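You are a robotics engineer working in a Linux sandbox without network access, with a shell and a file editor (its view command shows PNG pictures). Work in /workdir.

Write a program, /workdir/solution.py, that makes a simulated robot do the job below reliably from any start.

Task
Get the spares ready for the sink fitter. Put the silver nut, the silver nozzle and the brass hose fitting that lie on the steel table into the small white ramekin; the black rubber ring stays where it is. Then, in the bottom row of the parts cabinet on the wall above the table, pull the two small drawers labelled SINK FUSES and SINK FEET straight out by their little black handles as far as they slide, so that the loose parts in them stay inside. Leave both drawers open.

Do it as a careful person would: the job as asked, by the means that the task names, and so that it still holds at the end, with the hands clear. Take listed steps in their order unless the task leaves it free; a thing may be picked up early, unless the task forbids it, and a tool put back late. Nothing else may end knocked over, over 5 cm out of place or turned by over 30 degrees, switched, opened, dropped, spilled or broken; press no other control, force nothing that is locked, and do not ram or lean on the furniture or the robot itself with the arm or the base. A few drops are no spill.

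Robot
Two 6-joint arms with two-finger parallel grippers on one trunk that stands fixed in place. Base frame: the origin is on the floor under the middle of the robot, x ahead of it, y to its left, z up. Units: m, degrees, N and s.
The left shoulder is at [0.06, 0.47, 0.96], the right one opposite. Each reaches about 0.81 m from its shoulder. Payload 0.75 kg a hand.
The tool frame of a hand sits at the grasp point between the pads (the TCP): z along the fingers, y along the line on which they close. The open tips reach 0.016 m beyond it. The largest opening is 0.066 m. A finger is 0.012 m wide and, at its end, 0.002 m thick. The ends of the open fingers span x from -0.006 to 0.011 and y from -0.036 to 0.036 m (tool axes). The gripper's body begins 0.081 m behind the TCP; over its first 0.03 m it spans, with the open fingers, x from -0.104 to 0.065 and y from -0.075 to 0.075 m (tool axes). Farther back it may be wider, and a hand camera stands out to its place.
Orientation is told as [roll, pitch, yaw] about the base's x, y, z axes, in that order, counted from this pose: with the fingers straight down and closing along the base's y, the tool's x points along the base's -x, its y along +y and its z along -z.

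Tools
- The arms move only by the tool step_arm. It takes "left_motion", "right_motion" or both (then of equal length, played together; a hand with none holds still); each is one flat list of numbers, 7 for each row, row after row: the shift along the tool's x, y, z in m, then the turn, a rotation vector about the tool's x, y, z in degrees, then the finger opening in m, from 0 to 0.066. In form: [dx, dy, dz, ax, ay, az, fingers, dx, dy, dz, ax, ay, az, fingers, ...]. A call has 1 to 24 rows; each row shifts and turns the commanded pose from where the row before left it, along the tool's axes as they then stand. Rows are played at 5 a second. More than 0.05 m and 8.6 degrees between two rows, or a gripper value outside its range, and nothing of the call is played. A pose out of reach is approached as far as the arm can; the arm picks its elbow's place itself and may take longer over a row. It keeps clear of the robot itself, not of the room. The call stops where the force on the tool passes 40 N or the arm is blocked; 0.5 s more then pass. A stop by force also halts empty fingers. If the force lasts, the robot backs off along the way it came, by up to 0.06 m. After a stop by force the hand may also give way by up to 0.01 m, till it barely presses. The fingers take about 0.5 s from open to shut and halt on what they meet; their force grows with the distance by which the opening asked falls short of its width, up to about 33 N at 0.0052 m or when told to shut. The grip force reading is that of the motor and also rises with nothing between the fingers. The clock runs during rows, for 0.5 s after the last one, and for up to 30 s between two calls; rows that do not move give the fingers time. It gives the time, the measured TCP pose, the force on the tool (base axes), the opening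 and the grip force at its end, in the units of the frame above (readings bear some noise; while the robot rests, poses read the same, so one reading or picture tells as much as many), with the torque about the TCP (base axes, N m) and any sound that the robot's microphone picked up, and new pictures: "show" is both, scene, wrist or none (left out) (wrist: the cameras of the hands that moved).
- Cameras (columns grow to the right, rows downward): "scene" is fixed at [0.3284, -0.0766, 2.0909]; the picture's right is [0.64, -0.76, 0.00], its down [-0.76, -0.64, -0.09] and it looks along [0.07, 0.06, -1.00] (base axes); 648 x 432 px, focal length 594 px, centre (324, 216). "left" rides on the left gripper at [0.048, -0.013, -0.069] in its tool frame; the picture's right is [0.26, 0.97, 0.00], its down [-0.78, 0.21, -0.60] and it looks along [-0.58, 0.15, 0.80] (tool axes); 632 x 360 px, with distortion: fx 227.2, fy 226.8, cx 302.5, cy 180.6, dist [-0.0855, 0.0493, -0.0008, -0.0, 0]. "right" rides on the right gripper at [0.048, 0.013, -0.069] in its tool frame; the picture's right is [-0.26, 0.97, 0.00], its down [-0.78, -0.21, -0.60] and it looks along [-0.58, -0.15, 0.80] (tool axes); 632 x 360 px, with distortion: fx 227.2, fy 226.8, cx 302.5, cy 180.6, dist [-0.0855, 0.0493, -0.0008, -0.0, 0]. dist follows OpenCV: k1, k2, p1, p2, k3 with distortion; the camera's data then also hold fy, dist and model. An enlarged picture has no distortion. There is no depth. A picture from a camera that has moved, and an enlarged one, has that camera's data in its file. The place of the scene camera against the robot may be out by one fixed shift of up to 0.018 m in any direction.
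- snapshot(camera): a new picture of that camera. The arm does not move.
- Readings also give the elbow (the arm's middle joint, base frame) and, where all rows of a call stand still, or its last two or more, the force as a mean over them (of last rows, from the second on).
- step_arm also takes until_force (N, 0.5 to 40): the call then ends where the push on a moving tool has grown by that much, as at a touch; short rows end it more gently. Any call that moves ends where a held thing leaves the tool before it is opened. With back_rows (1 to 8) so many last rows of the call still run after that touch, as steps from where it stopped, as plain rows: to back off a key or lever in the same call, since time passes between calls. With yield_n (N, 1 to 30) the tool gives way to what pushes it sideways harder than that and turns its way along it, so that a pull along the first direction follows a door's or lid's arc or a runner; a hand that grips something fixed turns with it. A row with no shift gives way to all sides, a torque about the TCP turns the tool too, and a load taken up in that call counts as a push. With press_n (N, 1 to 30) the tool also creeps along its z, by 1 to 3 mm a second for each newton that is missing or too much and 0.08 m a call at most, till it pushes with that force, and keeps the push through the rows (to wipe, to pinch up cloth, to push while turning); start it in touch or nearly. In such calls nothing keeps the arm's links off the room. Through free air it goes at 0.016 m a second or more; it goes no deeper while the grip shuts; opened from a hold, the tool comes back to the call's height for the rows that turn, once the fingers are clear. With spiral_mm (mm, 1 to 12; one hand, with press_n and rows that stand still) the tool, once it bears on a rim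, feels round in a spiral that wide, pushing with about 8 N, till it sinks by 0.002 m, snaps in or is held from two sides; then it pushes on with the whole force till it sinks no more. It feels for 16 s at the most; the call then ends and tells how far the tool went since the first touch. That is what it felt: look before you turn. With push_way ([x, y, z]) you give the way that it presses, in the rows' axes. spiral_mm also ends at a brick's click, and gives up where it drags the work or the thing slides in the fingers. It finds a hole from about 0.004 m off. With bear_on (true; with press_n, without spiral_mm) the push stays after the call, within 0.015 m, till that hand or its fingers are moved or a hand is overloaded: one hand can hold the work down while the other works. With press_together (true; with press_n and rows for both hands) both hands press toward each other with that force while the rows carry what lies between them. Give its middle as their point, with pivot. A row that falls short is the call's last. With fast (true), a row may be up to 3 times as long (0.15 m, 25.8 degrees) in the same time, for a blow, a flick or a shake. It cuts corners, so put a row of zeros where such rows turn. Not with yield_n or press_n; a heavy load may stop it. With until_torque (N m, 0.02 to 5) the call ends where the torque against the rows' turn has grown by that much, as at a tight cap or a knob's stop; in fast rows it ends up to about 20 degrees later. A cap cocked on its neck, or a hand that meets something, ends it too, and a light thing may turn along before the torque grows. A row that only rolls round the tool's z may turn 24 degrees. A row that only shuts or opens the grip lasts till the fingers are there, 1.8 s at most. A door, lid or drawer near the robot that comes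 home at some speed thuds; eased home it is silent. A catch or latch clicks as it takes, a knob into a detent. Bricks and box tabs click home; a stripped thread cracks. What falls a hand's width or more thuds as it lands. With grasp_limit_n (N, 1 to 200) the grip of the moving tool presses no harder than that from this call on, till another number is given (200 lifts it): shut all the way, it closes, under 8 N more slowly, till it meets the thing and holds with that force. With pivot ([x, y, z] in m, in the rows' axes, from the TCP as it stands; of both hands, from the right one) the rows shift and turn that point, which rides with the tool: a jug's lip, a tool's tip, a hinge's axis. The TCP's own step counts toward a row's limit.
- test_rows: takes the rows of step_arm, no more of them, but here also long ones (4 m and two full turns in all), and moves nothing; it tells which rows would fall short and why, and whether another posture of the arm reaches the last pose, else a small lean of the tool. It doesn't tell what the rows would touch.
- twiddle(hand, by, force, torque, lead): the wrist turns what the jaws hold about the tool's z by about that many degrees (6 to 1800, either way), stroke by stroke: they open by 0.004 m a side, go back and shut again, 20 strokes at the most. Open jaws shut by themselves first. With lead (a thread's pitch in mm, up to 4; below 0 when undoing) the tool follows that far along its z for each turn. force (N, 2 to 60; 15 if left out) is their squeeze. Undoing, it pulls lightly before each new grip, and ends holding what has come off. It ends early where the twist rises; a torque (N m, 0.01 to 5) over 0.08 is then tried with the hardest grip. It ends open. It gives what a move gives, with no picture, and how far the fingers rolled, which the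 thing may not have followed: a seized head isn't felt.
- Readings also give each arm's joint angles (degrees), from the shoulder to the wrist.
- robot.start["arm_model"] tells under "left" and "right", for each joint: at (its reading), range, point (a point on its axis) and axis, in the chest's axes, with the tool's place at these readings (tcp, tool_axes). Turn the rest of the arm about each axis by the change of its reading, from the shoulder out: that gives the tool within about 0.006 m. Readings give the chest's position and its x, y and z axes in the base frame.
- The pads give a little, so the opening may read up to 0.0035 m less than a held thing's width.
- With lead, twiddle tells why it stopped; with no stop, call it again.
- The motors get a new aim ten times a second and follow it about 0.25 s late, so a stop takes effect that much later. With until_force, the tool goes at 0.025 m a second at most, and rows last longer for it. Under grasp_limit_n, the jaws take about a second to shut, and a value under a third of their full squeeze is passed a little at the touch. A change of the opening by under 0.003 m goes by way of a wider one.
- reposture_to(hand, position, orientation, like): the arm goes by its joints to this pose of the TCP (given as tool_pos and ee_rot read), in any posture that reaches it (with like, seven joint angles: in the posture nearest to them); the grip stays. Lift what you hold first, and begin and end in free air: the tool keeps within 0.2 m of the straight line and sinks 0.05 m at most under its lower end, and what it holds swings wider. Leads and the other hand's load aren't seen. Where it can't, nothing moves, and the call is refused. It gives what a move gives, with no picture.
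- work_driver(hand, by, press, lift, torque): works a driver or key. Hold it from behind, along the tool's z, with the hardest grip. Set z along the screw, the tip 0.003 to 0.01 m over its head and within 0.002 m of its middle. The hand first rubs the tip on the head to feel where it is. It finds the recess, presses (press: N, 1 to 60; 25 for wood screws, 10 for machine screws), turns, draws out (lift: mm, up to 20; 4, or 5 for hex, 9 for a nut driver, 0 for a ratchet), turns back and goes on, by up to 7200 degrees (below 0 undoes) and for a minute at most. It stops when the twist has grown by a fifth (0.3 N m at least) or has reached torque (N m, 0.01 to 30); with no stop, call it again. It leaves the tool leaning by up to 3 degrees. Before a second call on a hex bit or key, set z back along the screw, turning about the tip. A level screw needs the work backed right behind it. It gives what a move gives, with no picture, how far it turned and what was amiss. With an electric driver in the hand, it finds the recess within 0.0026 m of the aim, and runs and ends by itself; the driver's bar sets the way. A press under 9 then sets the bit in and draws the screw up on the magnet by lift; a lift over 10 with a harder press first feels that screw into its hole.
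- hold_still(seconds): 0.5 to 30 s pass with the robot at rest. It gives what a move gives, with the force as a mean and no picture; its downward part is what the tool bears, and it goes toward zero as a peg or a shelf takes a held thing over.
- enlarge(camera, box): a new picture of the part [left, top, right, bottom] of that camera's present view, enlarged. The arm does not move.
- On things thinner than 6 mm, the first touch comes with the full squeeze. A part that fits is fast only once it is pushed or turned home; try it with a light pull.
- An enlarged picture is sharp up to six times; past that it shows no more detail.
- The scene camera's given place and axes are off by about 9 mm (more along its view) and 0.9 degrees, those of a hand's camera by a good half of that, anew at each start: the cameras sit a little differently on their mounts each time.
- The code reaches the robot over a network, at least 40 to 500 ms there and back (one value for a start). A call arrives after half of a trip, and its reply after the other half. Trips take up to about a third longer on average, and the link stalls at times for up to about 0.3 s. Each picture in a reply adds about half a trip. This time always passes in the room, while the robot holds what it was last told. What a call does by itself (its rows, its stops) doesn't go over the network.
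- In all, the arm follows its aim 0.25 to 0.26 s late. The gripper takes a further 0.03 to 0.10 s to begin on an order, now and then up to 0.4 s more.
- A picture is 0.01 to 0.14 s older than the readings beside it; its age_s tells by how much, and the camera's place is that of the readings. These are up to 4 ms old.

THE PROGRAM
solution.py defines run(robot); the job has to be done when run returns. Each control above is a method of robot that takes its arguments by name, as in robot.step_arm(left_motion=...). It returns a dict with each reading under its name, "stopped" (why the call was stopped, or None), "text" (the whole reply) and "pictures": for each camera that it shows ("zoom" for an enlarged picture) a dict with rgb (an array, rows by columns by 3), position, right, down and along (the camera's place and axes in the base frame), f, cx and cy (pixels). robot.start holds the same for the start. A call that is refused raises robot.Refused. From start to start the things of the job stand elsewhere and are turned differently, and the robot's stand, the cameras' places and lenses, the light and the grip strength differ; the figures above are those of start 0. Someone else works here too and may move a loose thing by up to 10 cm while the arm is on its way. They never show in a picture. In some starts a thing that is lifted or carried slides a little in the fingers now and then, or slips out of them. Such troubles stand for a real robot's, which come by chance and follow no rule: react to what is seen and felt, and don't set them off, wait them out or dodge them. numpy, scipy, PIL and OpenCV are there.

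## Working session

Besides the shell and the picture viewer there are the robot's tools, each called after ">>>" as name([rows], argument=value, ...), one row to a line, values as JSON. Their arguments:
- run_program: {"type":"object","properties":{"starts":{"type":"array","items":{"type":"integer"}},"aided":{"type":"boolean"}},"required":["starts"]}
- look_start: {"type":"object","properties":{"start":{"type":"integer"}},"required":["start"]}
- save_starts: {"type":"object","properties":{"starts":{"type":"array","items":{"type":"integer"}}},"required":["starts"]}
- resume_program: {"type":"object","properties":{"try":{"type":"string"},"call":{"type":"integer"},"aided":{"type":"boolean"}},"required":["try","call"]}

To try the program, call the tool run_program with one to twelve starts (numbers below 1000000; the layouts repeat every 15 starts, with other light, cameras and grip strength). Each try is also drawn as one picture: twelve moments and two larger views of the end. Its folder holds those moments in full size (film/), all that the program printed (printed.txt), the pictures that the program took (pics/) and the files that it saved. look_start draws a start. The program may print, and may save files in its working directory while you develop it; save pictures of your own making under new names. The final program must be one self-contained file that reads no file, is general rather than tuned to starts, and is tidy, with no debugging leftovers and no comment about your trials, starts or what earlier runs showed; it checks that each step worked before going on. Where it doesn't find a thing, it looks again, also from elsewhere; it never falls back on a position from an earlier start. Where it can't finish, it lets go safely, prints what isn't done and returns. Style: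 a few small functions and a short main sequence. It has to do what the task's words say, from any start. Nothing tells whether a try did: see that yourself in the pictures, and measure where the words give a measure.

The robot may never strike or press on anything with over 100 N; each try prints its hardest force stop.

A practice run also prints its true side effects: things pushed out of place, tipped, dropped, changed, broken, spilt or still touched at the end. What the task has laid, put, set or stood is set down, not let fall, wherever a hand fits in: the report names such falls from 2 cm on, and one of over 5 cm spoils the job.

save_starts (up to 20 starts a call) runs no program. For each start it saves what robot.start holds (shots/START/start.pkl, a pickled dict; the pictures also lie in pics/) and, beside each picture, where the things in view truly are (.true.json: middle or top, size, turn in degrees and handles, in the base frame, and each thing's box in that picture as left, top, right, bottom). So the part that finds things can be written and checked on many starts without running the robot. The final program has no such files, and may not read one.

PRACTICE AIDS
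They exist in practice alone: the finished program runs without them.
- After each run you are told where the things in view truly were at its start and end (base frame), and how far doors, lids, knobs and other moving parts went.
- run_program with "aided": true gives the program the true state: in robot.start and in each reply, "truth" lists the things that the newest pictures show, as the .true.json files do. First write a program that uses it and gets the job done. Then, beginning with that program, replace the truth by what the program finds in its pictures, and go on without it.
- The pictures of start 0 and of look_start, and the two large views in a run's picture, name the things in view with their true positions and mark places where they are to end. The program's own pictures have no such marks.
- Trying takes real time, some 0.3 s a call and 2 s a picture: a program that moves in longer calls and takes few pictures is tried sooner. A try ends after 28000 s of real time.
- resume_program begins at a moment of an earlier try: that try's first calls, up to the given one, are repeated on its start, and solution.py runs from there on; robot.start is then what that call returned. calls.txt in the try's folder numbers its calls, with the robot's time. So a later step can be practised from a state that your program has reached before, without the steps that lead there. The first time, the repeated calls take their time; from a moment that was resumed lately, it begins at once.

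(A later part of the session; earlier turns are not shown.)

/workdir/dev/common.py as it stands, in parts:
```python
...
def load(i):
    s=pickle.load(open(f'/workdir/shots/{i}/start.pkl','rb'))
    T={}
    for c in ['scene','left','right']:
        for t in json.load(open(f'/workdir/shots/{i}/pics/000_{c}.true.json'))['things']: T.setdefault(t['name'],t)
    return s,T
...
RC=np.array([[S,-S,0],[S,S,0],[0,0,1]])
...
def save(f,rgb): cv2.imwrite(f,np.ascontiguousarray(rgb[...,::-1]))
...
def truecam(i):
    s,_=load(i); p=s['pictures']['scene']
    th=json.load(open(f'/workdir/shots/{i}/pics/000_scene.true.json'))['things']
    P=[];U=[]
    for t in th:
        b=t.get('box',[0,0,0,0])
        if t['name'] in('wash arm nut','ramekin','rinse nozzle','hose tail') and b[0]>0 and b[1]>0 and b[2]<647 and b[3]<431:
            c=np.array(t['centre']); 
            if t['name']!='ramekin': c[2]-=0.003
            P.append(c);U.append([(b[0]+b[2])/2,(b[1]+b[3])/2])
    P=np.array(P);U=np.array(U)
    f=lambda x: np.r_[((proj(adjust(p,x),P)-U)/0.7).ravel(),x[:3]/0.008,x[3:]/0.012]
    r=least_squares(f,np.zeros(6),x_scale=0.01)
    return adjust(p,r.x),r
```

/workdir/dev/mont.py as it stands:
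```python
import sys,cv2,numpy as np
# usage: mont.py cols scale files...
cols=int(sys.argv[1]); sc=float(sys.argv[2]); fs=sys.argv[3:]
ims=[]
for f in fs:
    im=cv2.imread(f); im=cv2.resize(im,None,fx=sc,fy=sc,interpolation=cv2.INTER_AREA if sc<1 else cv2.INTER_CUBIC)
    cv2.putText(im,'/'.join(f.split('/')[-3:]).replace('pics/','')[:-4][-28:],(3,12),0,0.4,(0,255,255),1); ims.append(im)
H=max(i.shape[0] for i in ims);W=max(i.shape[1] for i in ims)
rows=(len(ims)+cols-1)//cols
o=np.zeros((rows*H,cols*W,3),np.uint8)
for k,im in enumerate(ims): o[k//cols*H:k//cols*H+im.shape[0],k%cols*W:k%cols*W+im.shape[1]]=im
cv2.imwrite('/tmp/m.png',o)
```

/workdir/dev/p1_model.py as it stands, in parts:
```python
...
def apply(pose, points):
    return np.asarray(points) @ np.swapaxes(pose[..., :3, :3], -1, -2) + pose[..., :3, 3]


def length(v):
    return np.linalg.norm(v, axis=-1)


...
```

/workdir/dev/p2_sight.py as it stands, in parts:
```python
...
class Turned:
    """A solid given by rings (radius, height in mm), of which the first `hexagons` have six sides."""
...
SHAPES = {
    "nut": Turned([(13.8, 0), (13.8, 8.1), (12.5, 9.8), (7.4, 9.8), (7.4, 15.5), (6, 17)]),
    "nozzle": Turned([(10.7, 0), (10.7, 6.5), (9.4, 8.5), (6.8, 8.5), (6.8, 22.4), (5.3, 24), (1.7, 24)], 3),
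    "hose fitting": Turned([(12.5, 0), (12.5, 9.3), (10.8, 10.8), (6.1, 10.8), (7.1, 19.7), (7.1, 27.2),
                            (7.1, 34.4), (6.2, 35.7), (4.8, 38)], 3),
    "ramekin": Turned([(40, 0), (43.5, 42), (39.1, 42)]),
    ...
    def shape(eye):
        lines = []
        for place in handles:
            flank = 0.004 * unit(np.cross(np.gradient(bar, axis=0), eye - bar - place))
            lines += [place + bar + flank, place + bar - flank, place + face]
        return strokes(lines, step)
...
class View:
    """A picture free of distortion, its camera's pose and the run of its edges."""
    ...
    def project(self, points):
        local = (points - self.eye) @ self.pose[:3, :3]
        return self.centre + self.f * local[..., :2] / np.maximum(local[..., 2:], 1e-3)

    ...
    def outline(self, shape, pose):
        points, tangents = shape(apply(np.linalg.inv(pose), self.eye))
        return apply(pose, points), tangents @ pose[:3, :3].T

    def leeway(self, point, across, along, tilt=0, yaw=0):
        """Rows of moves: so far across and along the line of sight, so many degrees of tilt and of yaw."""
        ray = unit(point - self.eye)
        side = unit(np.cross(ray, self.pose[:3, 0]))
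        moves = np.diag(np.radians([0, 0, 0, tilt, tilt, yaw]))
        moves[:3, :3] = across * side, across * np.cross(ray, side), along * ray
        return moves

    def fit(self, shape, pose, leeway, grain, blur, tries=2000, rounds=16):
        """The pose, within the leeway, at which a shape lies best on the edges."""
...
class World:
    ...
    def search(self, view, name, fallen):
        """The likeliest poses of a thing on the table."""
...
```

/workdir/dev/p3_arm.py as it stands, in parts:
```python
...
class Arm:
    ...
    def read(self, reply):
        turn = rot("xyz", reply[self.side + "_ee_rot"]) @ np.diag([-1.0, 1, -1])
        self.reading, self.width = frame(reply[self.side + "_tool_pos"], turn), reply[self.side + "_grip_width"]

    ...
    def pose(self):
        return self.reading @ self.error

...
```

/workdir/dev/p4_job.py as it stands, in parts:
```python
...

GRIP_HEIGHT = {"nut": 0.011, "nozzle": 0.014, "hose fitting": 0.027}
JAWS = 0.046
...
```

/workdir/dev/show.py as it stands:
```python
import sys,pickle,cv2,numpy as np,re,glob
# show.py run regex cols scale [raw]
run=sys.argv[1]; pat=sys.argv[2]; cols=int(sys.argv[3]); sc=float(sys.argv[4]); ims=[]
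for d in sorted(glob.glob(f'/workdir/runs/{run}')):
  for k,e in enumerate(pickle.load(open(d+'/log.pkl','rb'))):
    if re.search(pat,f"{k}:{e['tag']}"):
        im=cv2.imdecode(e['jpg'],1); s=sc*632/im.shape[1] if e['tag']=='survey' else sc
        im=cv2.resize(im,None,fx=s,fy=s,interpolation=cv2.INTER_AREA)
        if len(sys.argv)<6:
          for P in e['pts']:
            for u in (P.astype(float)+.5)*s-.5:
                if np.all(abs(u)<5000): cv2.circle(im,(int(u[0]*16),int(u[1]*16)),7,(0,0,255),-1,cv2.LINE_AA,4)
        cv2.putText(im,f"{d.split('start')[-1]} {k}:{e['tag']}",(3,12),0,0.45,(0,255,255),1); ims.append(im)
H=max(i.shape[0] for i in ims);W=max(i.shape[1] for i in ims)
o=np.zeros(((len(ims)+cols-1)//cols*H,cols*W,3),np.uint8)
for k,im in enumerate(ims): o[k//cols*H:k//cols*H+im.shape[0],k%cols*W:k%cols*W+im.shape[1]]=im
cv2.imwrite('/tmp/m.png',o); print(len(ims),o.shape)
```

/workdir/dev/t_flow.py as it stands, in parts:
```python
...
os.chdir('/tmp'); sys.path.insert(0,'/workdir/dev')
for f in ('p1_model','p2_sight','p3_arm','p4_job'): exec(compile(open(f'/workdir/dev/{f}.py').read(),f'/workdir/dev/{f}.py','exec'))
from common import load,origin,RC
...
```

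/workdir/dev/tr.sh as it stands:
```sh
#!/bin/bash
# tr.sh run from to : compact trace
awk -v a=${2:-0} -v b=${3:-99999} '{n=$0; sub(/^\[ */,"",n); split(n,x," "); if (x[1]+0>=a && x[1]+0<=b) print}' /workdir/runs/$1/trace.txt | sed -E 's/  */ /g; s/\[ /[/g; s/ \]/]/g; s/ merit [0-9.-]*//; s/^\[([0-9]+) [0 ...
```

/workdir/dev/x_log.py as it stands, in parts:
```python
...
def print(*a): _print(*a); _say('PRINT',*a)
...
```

View /tmp/m.png

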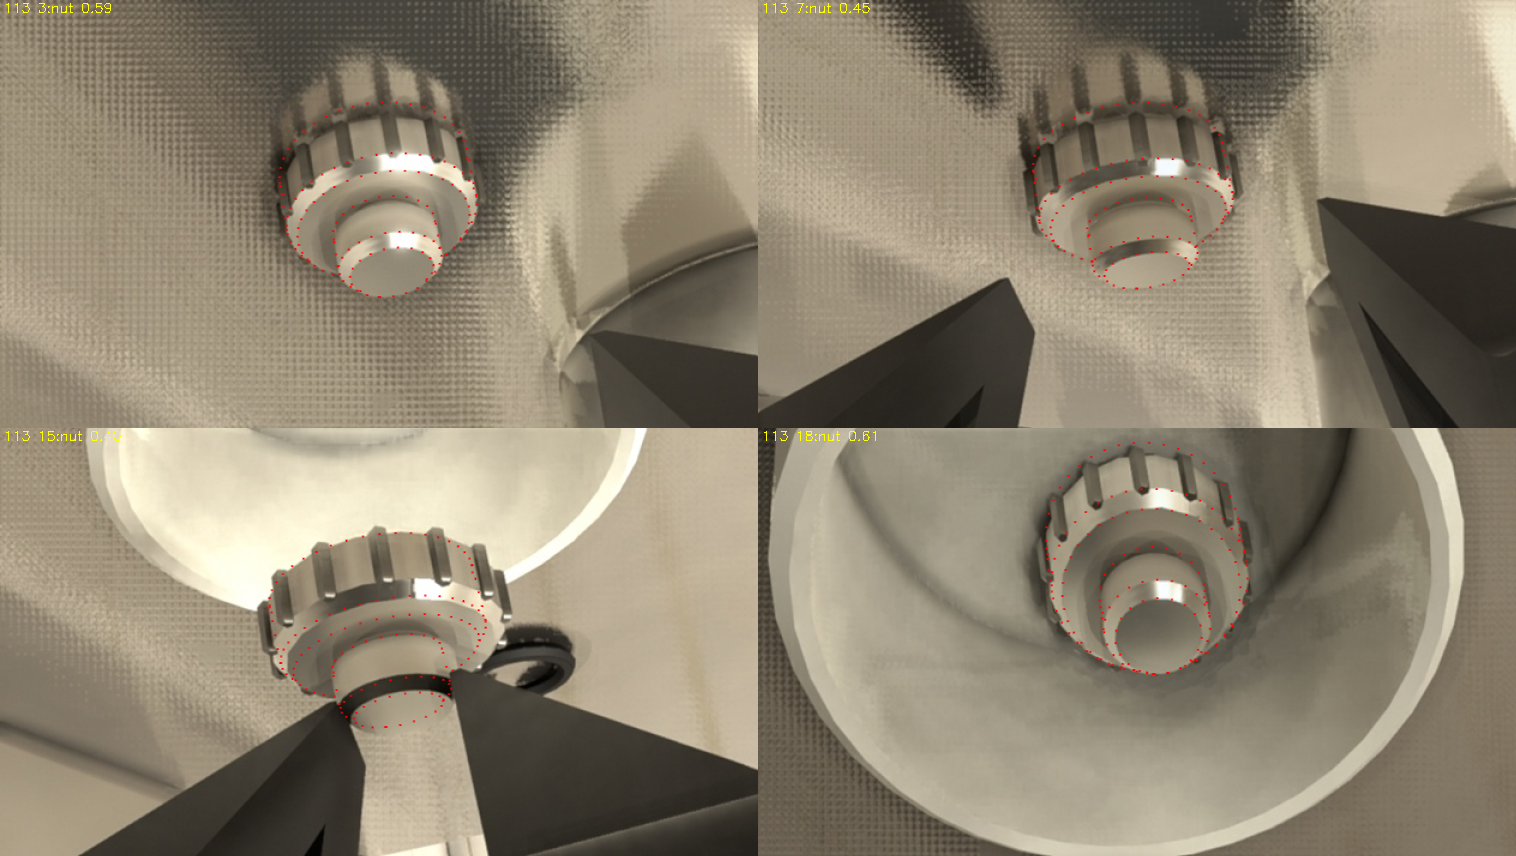

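```bash
cd /workdir/dev; cat > vis.py <<'EOF'
import sys,pickle,time,re,glob
for _f in ('p1_model','p2_sight','p3_arm','p4_job'): exec(compile(open(f'/workdir/dev/{_f}.py').read(),f'/workdir/dev/{_f}.py','exec'))
from common import load,origin,RC,save
np.set_printoptions(suppress=True,linewidth=200)
NAMES={'nut':'wash arm nut','nozzle':'rinse nozzle','hose fitting':'hose tail','ramekin':'ramekin'}
def entries(runs,pat=''):
    for d in sorted(glob.glob(f'/workdir/runs/{runs}')):
        try: L=pickle.load(open(d+'/log.pkl','rb'))
        except FileNotFoundError: continue
        for k,e in enumerate(L):
            if re.search(pat,f"{k}:{e['tag']}"): e['id']=f"{d.split('/')[-1].replace('_start','_')}#{k}"; yield e
def view_of(e):
    P=e['pose']; return View(dict(rgb=cv2.imdecode(e['jpg'],1)[...,::-1].copy(),f=e['f'],cx=e['centre'][0]+.5,cy=e['centre'][1]+.5,position=P[:3,3],right=P[:3,0],down=P[:3,1],along=P[:3,2]))
def draw(view,shape,pose,im=None,k=1,col=(255,0,0)):
    if im is None: im=cv2.resize(view.rgb,None,fx=k,fy=k,interpolation=cv2.INTER_CUBIC)
    for u in (view.project(view.outline(shape,pose)[0])+.5)*k-.5:
        if np.all(abs(u)<5000): cv2.circle(im,(int(u[0]*16),int(u[1]*16)),9,col,-1,cv2.LINE_AA,4)
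    return im
def crop(view,shape,pose,size=260,rad=0.028,text='',over=True):
    c=apply(pose,[0,0,getattr(shape,'height',0)/2]); u=view.project(c); r=rad*view.f/((c-view.eye)@view.pose[:3,2]); k=size/2/r
    im=cv2.warpAffine(view.rgb,np.array([[k,0,size/2-k*u[0]],[0,k,size/2-k*u[1]]]),(size,size),flags=cv2.INTER_CUBIC)
    if over:
        for v in (view.project(view.outline(shape,pose)[0])-u)*k+size/2: cv2.circle(im,(int(v[0]*16),int(v[1]*16)),8,(255,0,0),-1,cv2.LINE_AA,4)
    cv2.putText(im,text,(2,12),0,0.42,(255,255,0),1); return im
def sheet(ims,cols,f='/tmp/m.png'):
    H=max(i.shape[0] for i in ims);W=max(i.shape[1] for i in ims)
    o=np.zeros(((len(ims)+cols-1)//cols*H,cols*W,3),np.uint8)
    for k,im in enumerate(ims): o[k//cols*H:k//cols*H+im.shape[0],k%cols*W:k%cols*W+im.shape[1]]=im
    save(f,o)
EOF
cat > /tmp/c.py <<'EOF'
import sys; sys.path.insert(0,'/workdir/dev')
from vis import *
ims=[]
for name in ('nozzle','hose'):
  for e in entries('010_start1*',':'+name):
    if (e['width']<0.02 or (e['id'][4:7]!='113' and length(e['fit'][:3,3]-e['hand'][:3,3])<0.1 and e['id'][-1] in '0246')) and 'NO' not in e['tag']:
        ims.append(crop(view_of(e),SHAPES[e['name']],e['fit'],370,0.028,e['id']+e['tag']))
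sheet(ims[:12],4)
EOF
python3 /tmp/c.py
```

```text
(no output)
```

View /tmp/m.png

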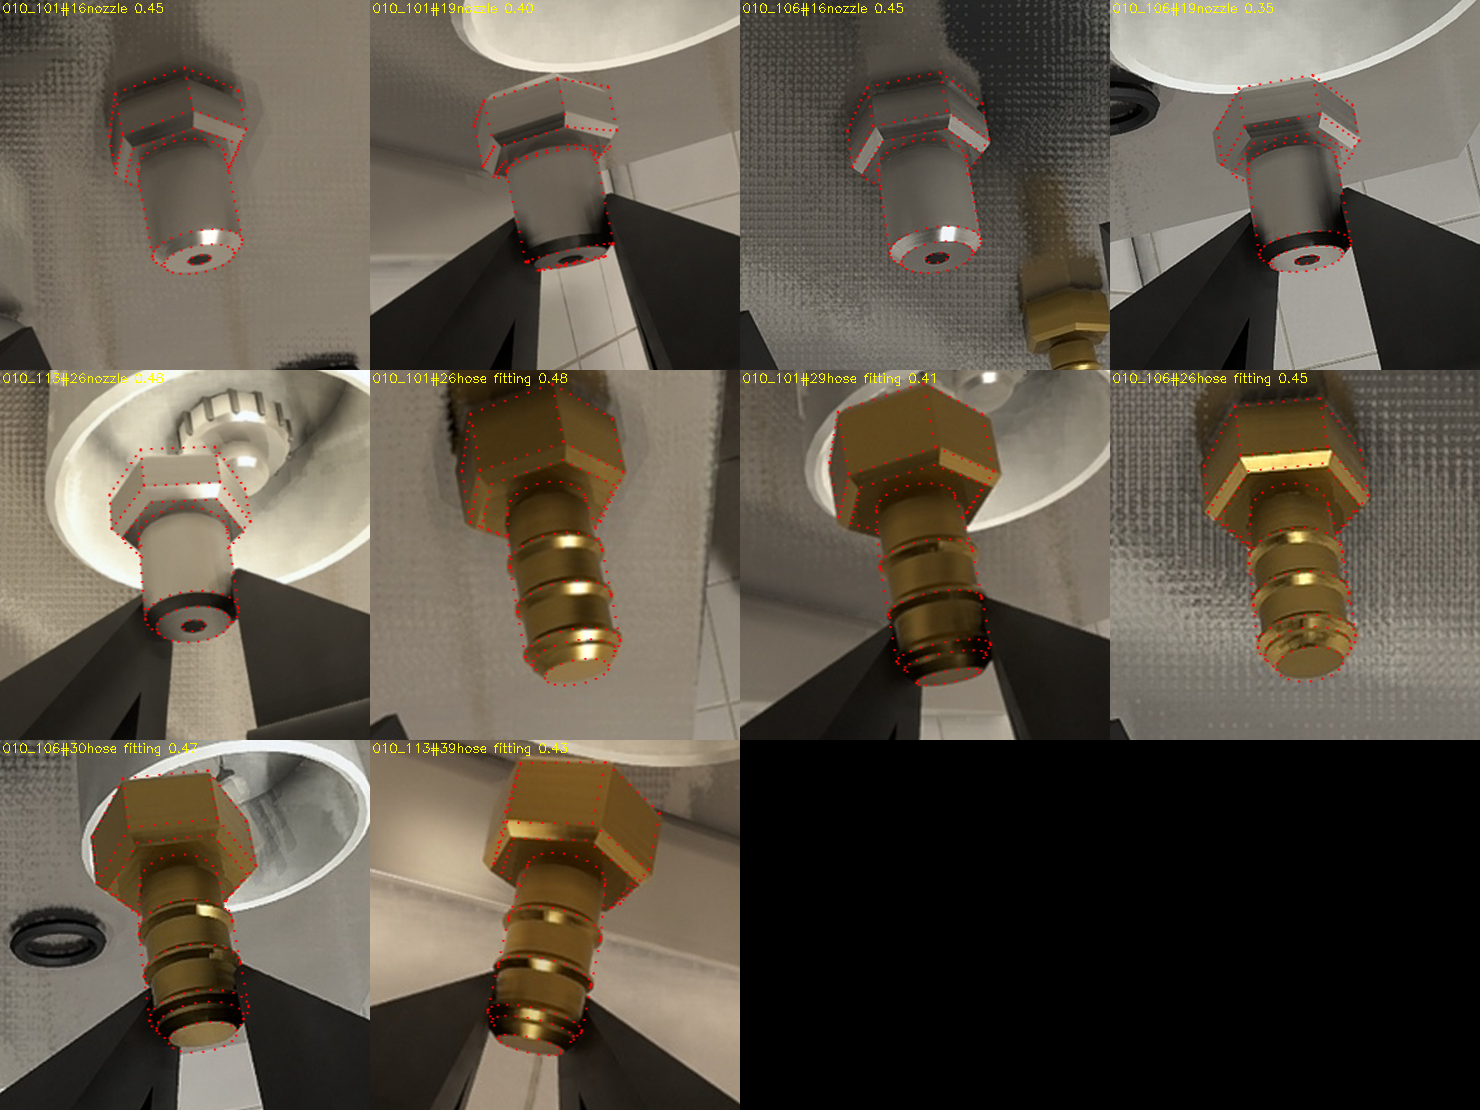

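```bash
cd /workdir/dev; cat > t_dims.py <<'EOF'
import sys; sys.path.insert(0,'/workdir/dev')
from vis import *
name=sys.argv[1]
def mk(d):
    if name=='nut': return Turned([(15,d[0]),(15,d[1]),(d[2],d[3]),(d[4],d[3]),(d[4],d[5]),(d[6],17)])
    if name=='nozzle': return Turned([(11,d[0]),(11,d[1]),(d[2],d[3]),(d[4],d[3]),(d[4],d[5]),(d[6],24),(d[7],24)],3)
    if name=='hose fitting': return Turned([(13,d[0]),(13,d[1]),(d[2],d[3]),(d[4],d[3]),(d[4],d[6]-d[10]),(d[5],d[6]),(d[4],d[6]+d[10]),(d[4],d[7]-d[10]),(d[5],d[7]),(d[4],d[7]+d[10]),(d[5],d[8]),(d[4],d[11]),(d[9],38)],3)
    return Turned([(d[0],0),(d[4],d[1]),(d[2],42),(d[3],42)])
d=np.array({'nut':[1.5,7.5,13.5,9,8,15.5,6.5],'nozzle':[1.5,6.5,9.5,8,7,22.5,5.5,1.7],'hose fitting':[1.5,8.5,11.5,10,6.5,7.4,19,26.7,34.3,5,1,36.3],'ramekin':[40,41,43,39.1,43.5]}[name],float)
data=[[view_of(e),e['fit'],e['id']] for e in entries('010_start1*',':'+name) if 'NO' not in e['tag'] and e['fit'][2,2]>.9 and (name=='ramekin' or length(e['fit'][:3,3]-e['hand'][:3,3])<0.11)][:22]
G=0.0006 if name=='ramekin' else 0.0003
def locate(v,sh,pose):
    pose=v.fit(sh,pose,v.leeway(pose[:3,3],.004,.016,8,10),G,3*G,15000).pose
    return v.fit(sh,pose,v.leeway(pose[:3,3],.002,.005,4,8),G,G)
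for it in range(3):
    sh=mk(d)
    for e in data: e[1]=locate(e[0],sh,e[1]).pose
    def score(d):
        sh=mk(d); return np.mean([v.fit(sh,pose,v.leeway(pose[:3,3],.0006,.003,1.5,0),G,G/2,200,3).score for v,pose,_ in data])
    best=score(d); print('start',round(best,3))
    for k in range(len(d)):
        for st in (.5,-.5,.2,-.2) if it<1 else (.2,-.2):
            d2=d.copy(); d2[k]+=st; s=score(d2)
            if s>best: best,d=s,d2
    print(name,it,round(best,3),d.round(2).tolist(),flush=True)
ims=[]; sh=mk(d)
for v,pose,tag in data:
    f=locate(v,sh,pose); ims.append(crop(v,sh,f.pose,text=tag+' %.2f'%f.score,size=250,rad=0.07 if name=='ramekin' else .026))
sheet(ims[-6:],6,f'/tmp/{name[:3]}.png')
EOF
export OMP_NUM_THREADS=1 OPENBLAS_NUM_THREADS=1; (python3 t_dims.py nut; python3 t_dims.py nozzle) > /tmp/a.txt 2>&1 & (python3 t_dims.py 'hose fitting'; python3 t_dims.py ramekin) > /tmp/b.txt 2>&1; wait; cat /tmp/a.txt /tmp/b.txt; python3 mont.py 1 1 /tmp/nut.png /tmp/noz.png /tmp/hos.png /tmp/ram.png
```

```text
start 0.536
nut 0 0.536 [1.5, 7.5, 13.5, 9.0, 8.0, 15.5, 6.5]
start 0.536
nut 1 0.536 [1.5, 7.5, 13.5, 9.0, 8.0, 15.5, 6.5]
start 0.535
nut 2 0.536 [1.5, 7.3, 13.5, 9.0, 8.0, 15.5, 6.5]
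start 0.515
nozzle 0 0.542 [1.8, 6.5, 9.7, 8.2, 7.0, 22.5, 5.5, 1.9]
start 0.544
nozzle 1 0.544 [1.8, 6.5, 9.7, 8.2, 7.0, 22.5, 5.3, 1.9]
start 0.542
nozzle 2 0.543 [1.8, 6.5, 9.7, 8.2, 7.0, 22.5, 5.5, 1.9]
start 0.434
hose fitting 0 0.466 [1.3, 8.2, 11.5, 10.0, 6.3, 7.4, 19.3, 26.9, 34.0, 4.8, 1.0, 36.1]
start 0.471
hose fitting 1 0.487 [1.1, 8.4, 11.5, 10.2, 6.3, 7.6, 19.5, 26.9, 34.0, 5.0, 1.0, 36.1]
start 0.488
hose fitting 2 0.498 [1.1, 8.4, 11.7, 10.4, 6.5, 7.6, 19.7, 27.1, 34.0, 5.0, 1.0, 36.3]
start 0.603
ramekin 0 0.666 [39.3, 41.7, 43.5, 39.3, 43.5]
start 0.677
ramekin 1 0.681 [39.5, 41.9, 43.5, 39.3, 43.5]
start 0.678
ramekin 2 0.678 [39.5, 41.9, 43.5, 39.3, 43.5]
```

View /tmp/m.png

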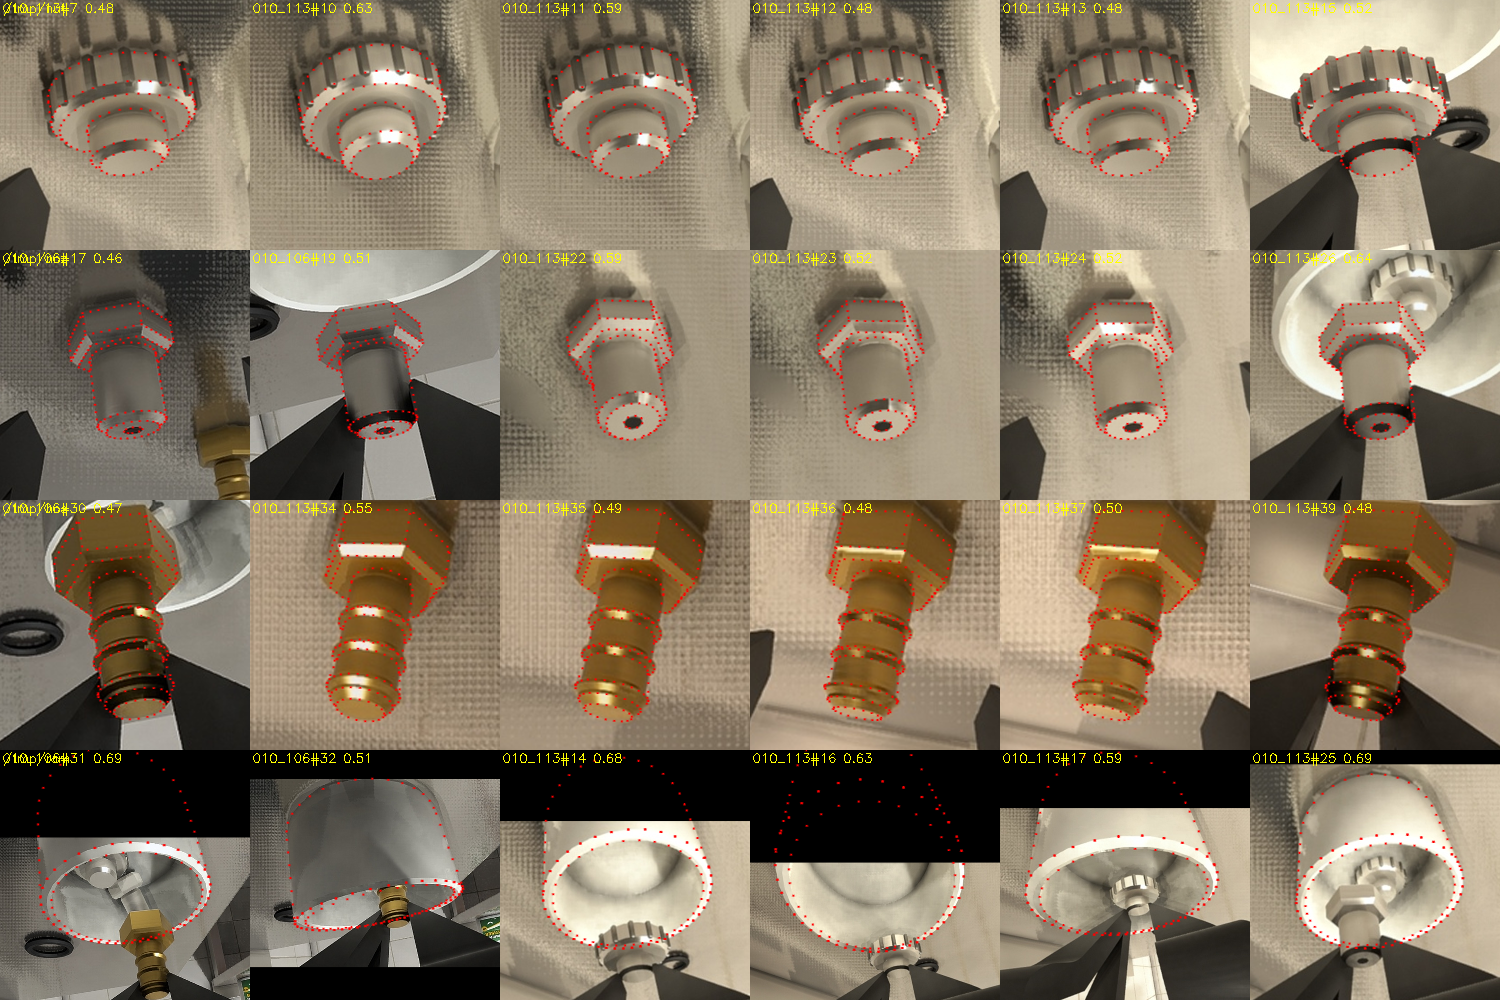

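```bash
cd /workdir/runs; ../dev/tr.sh 010_start113 100 175 | grep -v "fingers 0.046\|settle True calls [012]" | cut -c1-200; echo ...; ../dev/tr.sh 010_start113 228 400 | grep -v "fingers 0.046" | cut -c1-200
```

```text
101 sight#27 ramekin n=1 score 0.75 shift [-1 -0.3 1] tilt 1.6
103 sight#28 ramekin n=1 score 0.58 shift [1.5 0.1 1.2] tilt 1.2
109 settle True calls 6 miss [-2.2 -0.2 -2.2] deg 0.9 lead [-2.6 -1.4 -3.6] F [22.0, 18.9, 10.9] w 0.0123 bend 37
110 fingers 0.0000 moved [-0.3 -0.2 -0.1] lead [-2.3 -1.2 -3.5] F [19.9, 15.3, 11.3] w 0.0123 bend 37
111 fingers 0.0213 moved [-1.5 -1.5 -1.6] lead [-0.8 0.3 -1.9] F [1.2, 0.9, 3.2] w 0.0206 bend 37
114 sight#29 nozzle n=1 score 0.32 REJECTED shift [10.4 1.6 -14.2] tilt 10.5
115 travel right at [139 -218.8 1056.9] pitch 75 q [70 -16 107 0 74 -0] miss [-0.8 -2.7 5.2] lead [-3.9 -2 5] F [4.8, 9.3, 4.1] w 0.0217 bend 107
122 survey#30 cpu 2s ring 0.51 [700.8 76.4]; ramekin 0.50 [567.7 -48.9] err [-7.3 5.1]; hose fitting 0.38 [434.6 -57.9] err [-9.4 3.1] | missing []
122 == pick_up left ['hose fitting']
124 travel left at [371.1 31.6 1001.8] pitch 45 q [-55 22 88 -0 25 0] miss [0.9 1.4 -3.3] lead [4.3 -4.1 3.7] F [-9.2, 10.9, -1.3] w 0.046 bend 88
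125 calibrate#31 left 0.98 mount [-2.5 -3.2 4.1]
126 sight#32 hose fitting n=3 score 0.45 shift [9.6 -12.7 8.8] tilt 4.3
127 sight#33 hose fitting n=27 score 0.31 REJECTED shift [12.5 -15.8 32] tilt 175.2
128 travel left at [407.9 -20.3 966.4] pitch 45 q [-54 36 76 -3 19 3] miss [2.3 1.3 -7.6] lead [1.1 -5.5 6] F [-10.4, 12.6, 0.7] w 0.046 bend 75
130 sight#34 hose fitting n=1 score 0.51 shift [-1.9 -0.9 3.7] tilt 1.9
132 sight#35 hose fitting n=1 score 0.46 shift [1.3 -2.3 0.1] tilt 1.6
135 sight#36 hose fitting n=1 score 0.41 shift [-0.9 -0.7 1.2] tilt 0.8
137 sight#37 hose fitting n=1 score 0.44 shift [0.4 0.3 0.2] tilt 1.3
138 fingers 0.0000 moved [0 -0.5 0.5] lead [0.4 -2.2 5.8] F [-5.2, 6.9, 1.6] w 0.0111 bend 64
139 == put_in_ramekin left []
139 release plan fall 0 slot [16.4 -18.5] held [29 0.5 33.8] at [571.8 -59.2 930.3] pitch 30 q [-49 64 39 42 16 -47] error [10.5 0.3 -4.8] 4.9
140 travel left at [539.3 -35.9 992.3] pitch 30 q [-50 51 53 43 17 -49] miss [-2.8 -2.9 -1.1] lead [2.2 -0.6 8.4] F [-11.0, 15.2, 2.9] w 0.0111 bend 53
141 sight#38 ramekin n=1 score 0.45 shift [35.5 -42.5 -23.8] tilt 10.7
142 sight#39 hose fitting n=1 score 0.43 shift [0.5 0.3 -0] tilt 24.1
142 PRINT the left arm can't reach into the ramekin
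143 == put_on_table left []
144 travel left at [475.6 -121.9 964.1] pitch 19 q [-54 64 35 -10 17 9] miss [0.4 -0.5 -1.3] lead [-0.6 -2.4 8.9] F [-13.7, 16.3, 1.9] w 0.0111 bend 34
150 settle True calls 6 miss [0.5 -0.1 5.9] deg 1.7 lead [-3.6 5.2 -41.6] F [7.9, -7.5, 17.0] w 0.0111 bend 39
151 fingers 0.0000 moved [0.1 -0 -0.1] lead [-3.7 5.2 -41.5] F [6.5, -5.8, 17.4] w 0.0111 bend 39
152 fingers 0.0201 moved [-1.2 3.7 -24.1] lead [-2.7 1.5 -16.2] F [3.3, -5.6, 8.7] w 0.0242 bend 40
154 travel left at [146.3 237.4 1076.7] pitch 69 q [-70 -16 107 -0 74 0] miss [-3.6 1.4 10.2] lead [-1.2 3.7 2.9] F [3.2, -10.0, 3.9] w 0.0239 bend 107
161 survey#40 cpu 13s ring 0.50 [701.2 76.5]; ramekin 0.49 [567.4 -48.7] err [-7.6 5.3] | missing ['hose fitting']
161 == pick_up right ['hose fitting']
163 travel right at [411.3 -169.1 1027.4] pitch 60 q [41 13 88 -6 49 16] miss [5.5 2 -2.7] lead [2.8 0.6 1.1] F [-10.5, -8.9, -3.6] w 0.0454 bend 86
164 sight#41 hose fitting n=3 score 0.16 REJECTED shift [-2.4 39.2 62.7] tilt 15.0
165 sight#42 hose fitting n=27 score 0.26 REJECTED shift [4 13 56] tilt 84.4
165 PRINT the hose fitting is no longer where it was
166 travel right at [139 -218.8 1056.9] pitch 75 q [70 -16 107 0 74 -0] miss [-2.4 -2.9 -3.8] lead [-2.1 -0.6 4.2] F [4.4, 11.7, 4.3] w 0.0454 bend 108
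173 survey#43 cpu 12s ring 0.51 [700.7 76.4]; ramekin 0.49 [567.3 -48.9] err [-7.7 5.1] | missing ['hose fitting']
173 == scout ['hose fitting']
174 travel right at [502.1 -129 1001.8] pitch 45 q [52 44 53 -46 79 92] miss [0.1 -1.7 -5] lead [3.8 0.5 3.4] F [-13.2, -17.4, -3.9] w 0.0454 bend 54
175 sight#44 hose fitting n=3 score 0.17 REJECTED shift [92.2 -11.5 35.4] tilt 4.2
...
228 travel right at [502.1 -129 1001.8] pitch 45 q [51 45 57 -46 75 95] miss [2.4 0.7 -1.7] lead [1.5 -1.5 3.6] F [-13.4, -14.0, -2.7] w 0.0454 bend 55
229 sight#70 hose fitting n=3 score 0.17 REJECTED shift [17.7 38.2 82.5] tilt 11.8
230 sight#71 hose fitting n=27 score 0.30 REJECTED shift [65.3 18.8 13.7] tilt 107.0
231 travel right at [554.5 -157.3 991.7] pitch 40 q [34 34 80 -28 19 37] miss [0.2 -0.6 -7.3] lead [-0.9 -1.1 22.1] F [13.8, 12.3, -3.2] w 0.0454 bend 80
232 sight#72 hose fitting n=3 score 0.22 REJECTED shift [62 49.1 39.9] tilt 11.6
233 sight#73 hose fitting n=27 score 0.31 REJECTED shift [76.9 54.6 34.6] tilt 82.7
234 travel right at [424.7 -248.6 1011.1] pitch 50 q [41 10 105 -42 42 74] miss [0.4 -1.2 3.2] lead [-0.7 2.4 16.1] F [1.7, 0.1, -8.3] w 0.0454 bend 105
235 sight#74 hose fitting n=3 score 0.26 REJECTED shift [-37.1 -44.4 -47.6] tilt 15.5
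236 sight#75 hose fitting n=27 score 0.38 REJECTED shift [-44.6 -25.5 -22.7] tilt 107.6
237 travel right at [386.7 -248.1 1019.7] pitch 55 q [31 2 110 7 33 -7] miss [0.9 0.9 0.1] lead [-1.3 -0.5 8.5] F [10.4, 8.4, -0.2] w 0.0454 bend 110
238 sight#76 hose fitting n=3 score 0.17 REJECTED shift [-10.7 25.9 87.5] tilt 8.2
239 sight#77 hose fitting n=27 score 0.41 REJECTED shift [-16.1 -37.3 -61.2] tilt 113.9
240 travel right at [341.8 -192.1 1027.4] pitch 60 q [41 3 106 5 41 -5] miss [-1.1 -2.1 -1.2] lead [1 4.6 1.3] F [-7.8, -9.0, -4.5] w 0.0454 bend 106
241 sight#78 hose fitting n=3 score 0.41 REJECTED shift [-61 -45.4 2.3] tilt 17.8
242 sight#79 hose fitting n=27 score 0.46 shift [-32.3 -72.2 -0.1] tilt 112.9
242 == pick_up right ['hose fitting']
244 travel right at [305.6 -260.1 1003.4] pitch 60 q [36 -9 123 7 36 -8] miss [1.2 0.2 -0.4] lead [-1.6 0.2 5.3] F [9.1, 8.0, 1.9] w 0.0454 bend 123
245 sight#80 hose fitting n=3 score 0.25 REJECTED shift [-23.1 -22.2 -31.2] tilt 5.4
246 sight#81 hose fitting n=27 score 0.39 REJECTED shift [2.4 -5.5 -53.4] tilt 105.2
246 PRINT the hose fitting is no longer where it was
247 travel right at [140.8 -209.8 1091] pitch 75 q [70 -16 107 0 74 -0] miss [-2.1 -1.4 -3.3] lead [0.2 1.4 11.1] F [2.5, 2.0, -8.0] w 0.0454 bend 108
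254 survey#82 cpu 14s ring 0.51 [700.8 76.6]; ramekin 0.50 [567.6 -48.8] err [-7.4 5.2] | missing ['hose fitting']
254 == read_labels right []
255 travel right at [183 -93.8 1173.9] pitch 32 q [70 -10 102 -0 30 0] miss [0.6 0.1 1.1] lead [3.6 2.8 6.9] F [-5.4, -8.6, -5.5] w 0.0454 bend 102
257 travel right at [371.4 -111.8 1205.9] pitch -20 q [67 27 84 64 -83 12] miss [-2.3 1.5 -8.8] lead [2.1 -3.5 8.6] F [-6.0, -14.2, -0.8] w 0.0454 bend 85
258 cabinet#83 col 0 score 0.73 moved(room) [26.6 -0.4 2.1] deg 4.0
258 label SINK FUSES 0.55
258 label SINK FEET 0.26
259 travel right at [445 -36.9 1205.9] pitch -20 q [64 41 60 68 -77 2] miss [1.8 0.4 -0.6] lead [2.7 -1.9 9.3] F [-10.2, -17.7, -3.6] w 0.0454 bend 60
260 cabinet#84 col 1 score 0.71 moved(room) [-3.6 0.9 -0.9] deg 0.3
260 label SINK FUSES 0.24
260 label SINK FEET 0.60
260 == pull_drawer right [1]
261 fingers 0.0320 moved [3.1 1.3 0.4] lead [1.1 -3 9] F [-4.4, -7.3, 1.1] w 0.0316 bend 59
262 travel right at [445 -36.9 1205.9] pitch -20 q [64 41 59 68 -77 1] miss [-0.7 -1 0.5] lead [-1.5 -1 9.9] F [-5.2, -14.2, -0.5] w 0.0316 bend 59
263 cabinet#85 col 1 score 0.67 moved(room) [-1.6 0.9 -0.5] deg 0.3
264 settle True calls 1 miss [2.8 1.8 -2.1] deg 0.4 lead [0.1 -2.8 11.4] F [-12.5, -16.2, -4.1] w 0.0316 bend 57
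265 cabinet#86 col 1 score 0.53 moved(room) [-0.4 0.6 -1.3] deg 0.3
266 settle True calls 1 miss [1.1 0.3 1.5] deg 0.5 lead [0.4 -3 9.4] F [-14.5, -16.8, -5.1] w 0.0316 bend 52
267 cabinet#87 col 1 score 0.52 moved(room) [-0.8 0.2 -1] deg 0.3
267 settle True calls 0 miss [0.5 -0.2 0.5] deg 0.4 lead [2 -2.4 10.3] F [-14.5, -16.8, -5.1] w 0.0316 bend 53
268 fingers 0.0000 moved [2.7 0.9 0.5] lead [-0.7 -3.2 9.8] F [-16.6, -19.6, -0.3] w 0.0076 bend 51
274 STOP stopped in row 1 (right hand): the force on the tool passed its limit at 40 N (the readings are from after the stop); the commanded pose is now the measured one | 
275 fingers 0.0320 moved [-0.1 0 -0.3] lead [0 -0.1 0.3] F [5.0, 10.7, 4.2] w 0.0326 bend 34
277 cabinet#88 col 1 score 0.47 moved(room) [-5.3 0.8 -0.5] deg 0.8
277 drawer#89 col 1 felt 0.1310523643980147 seen 0.1300 score 0.51 [0.1 0.1 0.1 0.17 0.24 0.28 0.27 0.36 0.51 0.5]
277 == pull_drawer right [0]
278 fingers 0.0320 moved [1.3 0.3 1.2] lead [-3.9 -5.9 12.2] F [10.1, 22.6, 2.0] w 0.0326 bend 43
279 travel right at [371.4 -111.8 1205.9] pitch -20 q [69 23 88 68 -84 9] miss [-2.3 -2.4 1.6] lead [0.5 -5.3 7.6] F [6.5, 15.7, 0.8] w 0.0326 bend 89
280 cabinet#90 col 0 score 0.73 moved(room) [-0.6 -0 -0.5] deg 1.3
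282 settle True calls 2 miss [0.2 -1.4 3] deg 1.8 lead [-3.6 -2.2 4.5] F [9.7, 13.4, -0.6] w 0.0326 bend 88
283 cabinet#91 col 0 score 0.66 moved(room) [0.5 0 -1.3] deg 0.5
284 settle True calls 1 miss [0.8 1.6 0.9] deg 1.4 lead [4.3 4 -5.7] F [-9.8, -11.8, -3.3] w 0.0326 bend 84
285 cabinet#92 col 0 score 0.61 moved(room) [-0.5 0.9 -1.2] deg 0.1
285 settle True calls 0 miss [-0.2 1.9 -0.3] deg 1.4 lead [5.6 4.1 -4.9] F [-9.8, -11.8, -3.3] w 0.0326 bend 85
286 fingers 0.0000 moved [2 0.4 0.2] lead [3.6 3.8 -5.1] F [-9.2, -9.3, -0.9] w 0.0074 bend 84
293 fingers 0.0320 moved [0.5 -0 -0.3] lead [-7.4 7.2 -6] F [0.9, 1.8, 0.8] w 0.0325 bend 71
295 cabinet#93 col 0 score 0.24 moved(room) [-1.7 0.8 -0.9] deg 0.1
295 PRINT the drawer fronts were not made out
295 == pull_drawer right [0]
296 fingers 0.0320 moved [1.6 0.4 0.9] lead [-1 -3.3 4.5] F [5.0, 14.8, 0.4] w 0.0325 bend 77
297 travel right at [278.1 -20 1205.9] pitch -20 q [84 35 69 73 -97 -2] miss [-1.2 -0.7 -0.4] lead [1.1 5.4 -6.2] F [0.0, -17.3, -1.4] w 0.0325 bend 69
298 cabinet#94 col 0 score 0.32 moved(room) [-16.5 -10.1 -35.7] deg 3.1
299 settle True calls 1 miss [1.8 1.1 3] deg 0.5 lead [2.3 -4.2 8.9] F [0.4, 7.7, -3.3] w 0.0325 bend 62
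300 cabinet#95 col 0 score 0.37 moved(room) [3.5 20.5 17.9] deg 5.7
301 settle True calls 1 miss [0.9 -0 -0.8] deg 0.4 lead [2.5 -4 6.2] F [3.1, 17.6, 0.9] w 0.0323 bend 72
302 cabinet#96 col 0 score 0.24 moved(room) [-1.4 0.4 -0.8] deg 0.1
302 PRINT the drawer fronts were not made out
302 == pull_drawer right [0]
303 fingers 0.0320 moved [1.4 0.6 0.8] lead [2.4 -3.9 6.2] F [2.5, 17.7, 0.6] w 0.0323 bend 72
304 travel right at [278.1 -20 1205.9] pitch -20 q [82 35 69 65 -96 -1] miss [-1 2.1 -0.5] lead [3.1 2.4 -6.1] F [-1.9, -16.8, -1.0] w 0.0324 bend 69
305 cabinet#97 col 0 score 0.64 moved(room) [6.3 2.4 -63.4] deg 6.3
307 settle True calls 2 miss [0.5 -1.2 2.1] deg 0.2 lead [1.3 6.6 -6.7] F [-2.5, -18.0, -5.6] w 0.0324 bend 64
308 cabinet#98 col 0 score 0.67 moved(room) [1.9 -9.2 -2.7] deg 1.0
309 settle True calls 1 miss [1.7 1.3 0.4] deg 0.9 lead [4.5 5.1 -6.3] F [-7.9, -16.2, -6.7] w 0.0324 bend 61
310 cabinet#99 col 0 score 0.65 moved(room) [-1.2 0 -1.9] deg 0.0
310 settle True calls 0 miss [0.9 0.5 -1.5] deg 0.9 lead [6 5.5 -5.3] F [-7.9, -16.2, -6.7] w 0.0324 bend 61
311 fingers 0.0000 moved [2.1 0.6 0.7] lead [3.7 4.8 -6.1] F [-5.1, -12.7, -5.7] w 0.0 bend 60
312 fingers 0.0320 moved [0 0 0.1] lead [3.7 4.8 -6.2] F [-0.6, -1.8, -0.9] w 0.0318 bend 60
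314 cabinet#100 col 0 score 0.68 moved(room) [1.5 7 2.8] deg 1.6
314 drawer#101 col 0 felt 0.13087887790867678 seen 0.0042 score 0.66 [0.66 0.66 0.36 0.48 0.15 0.14 0.11 0.09 0.13 0.16]
315 travel right at [246.9 -114.9 1295.7] pitch -29 q [70 -10 102 -0 -30 0] miss [-1.6 -1.9 5.3] lead [3.8 -2.6 -1.4] F [2.8, 12.0, 4.3] w 0.0318 bend 101
317 travel right at [188 -276.7 1091.6] pitch 74 q [70 -16 107 0 74 -0] miss [2.4 1.2 -3.8] lead [-1.2 -2 5.5] F [4.3, 11.4, 3.8] w 0.0318 bend 107
317 PRINT Not done: the hose fitting is not in the ramekin; SINK FEET is not fully open
317 cpu 202
```

```bash
cd /workdir; python3 dev/show.py 010_start113 ':(cab|out)' 4 0.6
```

```text
19 (1070, 1516, 3)
```

View /tmp/m.png

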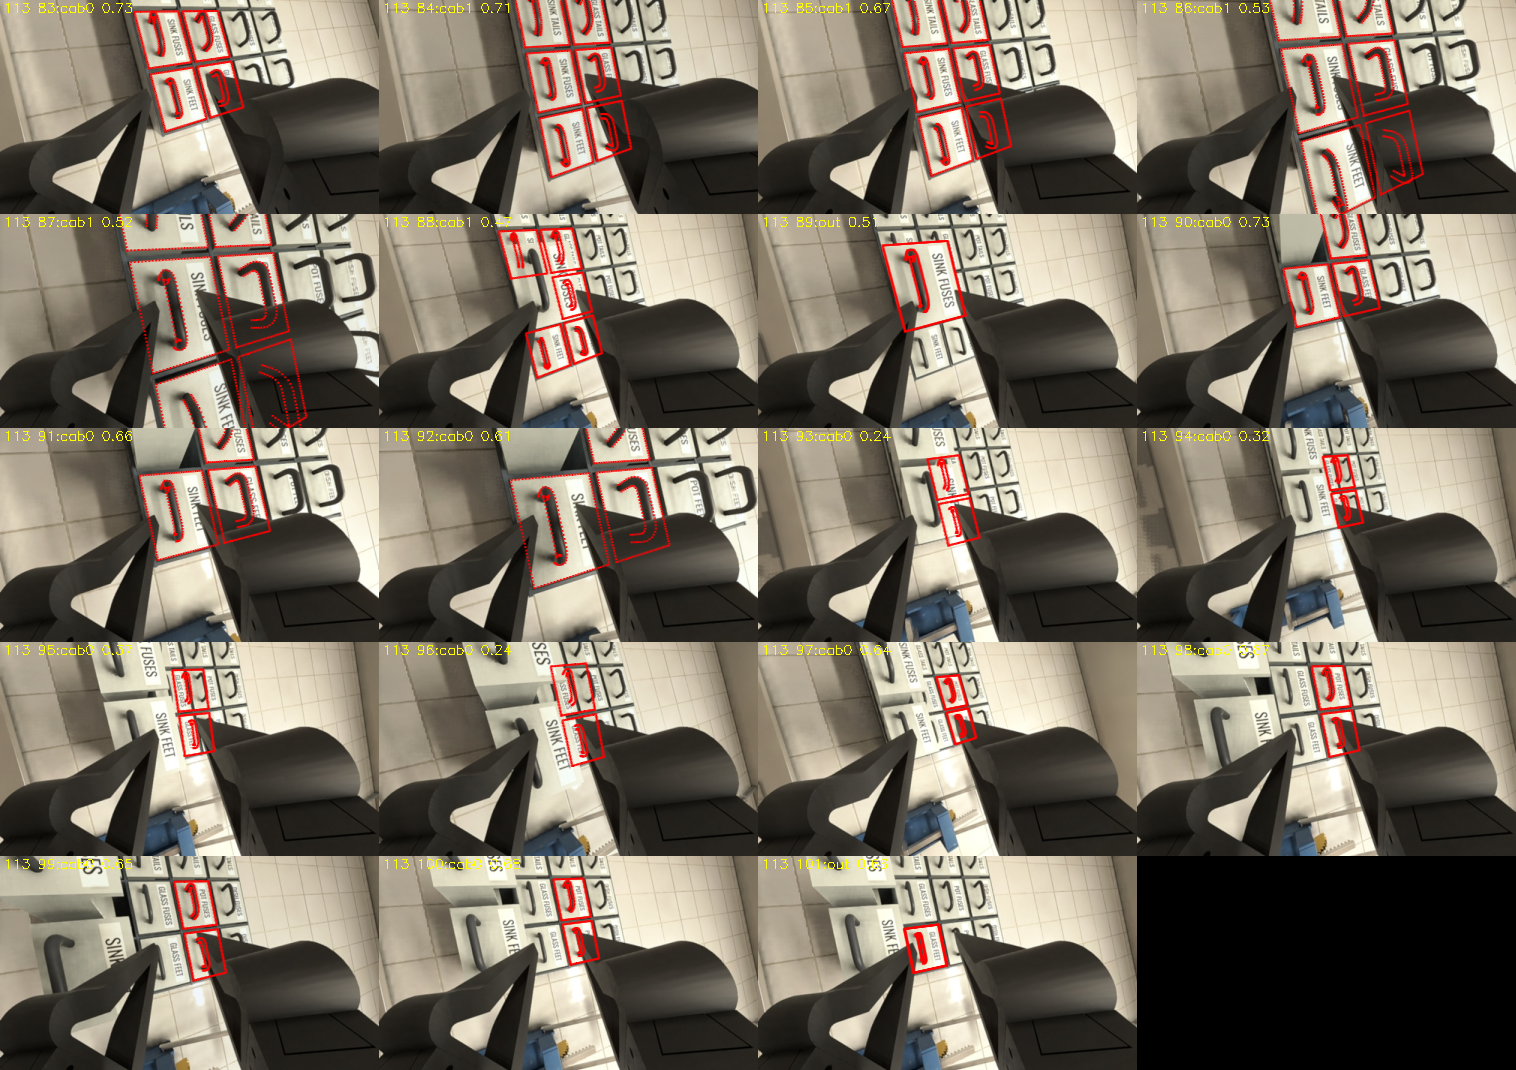

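```bash
cd /workdir; python3 dev/show.py 010_start113 '^(38|39|77|78|79|29):' 3 0.6; cp /tmp/m.png /tmp/m1.png;  python3 dev/show.py 010_start106 '^(7|9|10|24|29|22|33|35|36):' 3 0.6; cp /tmp/m.png /tmp/m2.png; python3 -c "
import cv2,numpy as np; cv2.imwrite('/tmp/m.png',np.vstack([cv2.imread('/tmp/m1.png'),cv2.imread('/tmp/m2.png')]))"; dev/tr.sh 010_start101 | grep "STOP\|label\|PRINT\|settle False\|calls [4-6]\|drawer#\|release" | cut -c1-170
```

```text
6 (428, 1137, 3)
9 (642, 1137, 3)
26 release plan fall 11 slot [10.3 5.8] held [16.1 0.1 24.3] at [651.6 -40.6 927.3] pitch 35 q [36 62 39 -4 23 2] error [2.4 9 3.2] 2.8
29 release plan fall 13 slot [10.8 6] held [16.5 0.5 23.6] at [651.1 -41.6 929.7] pitch 30 q [36 64 39 -9 17 7] error [6.5 1.7 -8.6] 3.2
39 settle True calls 4 miss [1.2 -0.3 1.4] deg 0.3 lead [-1.9 2.6 9.3] F [-2.6, -3.3, -0.3] w 0.0143 bend 39
69 release plan fall 18 slot [13.7 -14.8] held [19.3 -0.1 25.7] at [657.1 -60.1 935.6] pitch 35 q [34 60 42 -1 21 -2] error [3.5 6.7 -0.4] 3.6
72 release plan fall 19 slot [12.3 -11.6] held [20.3 -0.2 25.1] at [654.4 -57.6 934.8] pitch 30 q [35 61 43 -5 16 2] error [6.2 0.9 -7.9] 3.0
107 release plan fall 4 slot [-15.6 -11.7] held [27.5 0.1 33.9] at [632.2 -52.6 932.8] pitch 45 q [39 61 38 -20 35 23] error [2.5 6.9 -0.7] 4.6
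110 release plan fall 6 slot [-15.6 -11.6] held [28.8 -0.3 34] at [629.3 -53.5 935.3] pitch 40 q [39 62 37 -22 34 25] error [8.1 0.6 -8.5] 2.9
114 settle True calls 4 miss [-0.1 -1.3 -2.2] deg 0.2 lead [-1.3 1.6 -0.9] F [9.6, 7.2, 5.5] w 0.0114 bend 32
135 == read_labels right []
139 label SINK FUSES 0.89
139 label SINK FEET 0.95
141 label SINK FUSES 0.26
141 label SINK FEET 0.62
143 label SINK FUSES 1.77
143 label SINK FEET 1.79
145 label SINK FUSES 1.46
145 label SINK FEET 1.40
147 label SINK FUSES 1.83
147 label SINK FEET 1.58
149 label SINK FUSES inf
149 label SINK FEET inf
161 STOP stopped in row 4 (right hand): the force on the tool passed its limit at 40 N (the readings are from after the stop); the commanded pose is now the measured one 
166 drawer#44 col 1 felt 0.12991294312558713 seen 0.1302 score 0.37 [0.11 0.09 0.1 0.17 0.19 0.22 0.18 0.24 0.37 0.37]
169 PRINT Not done: SINK FEET is not fully open
```

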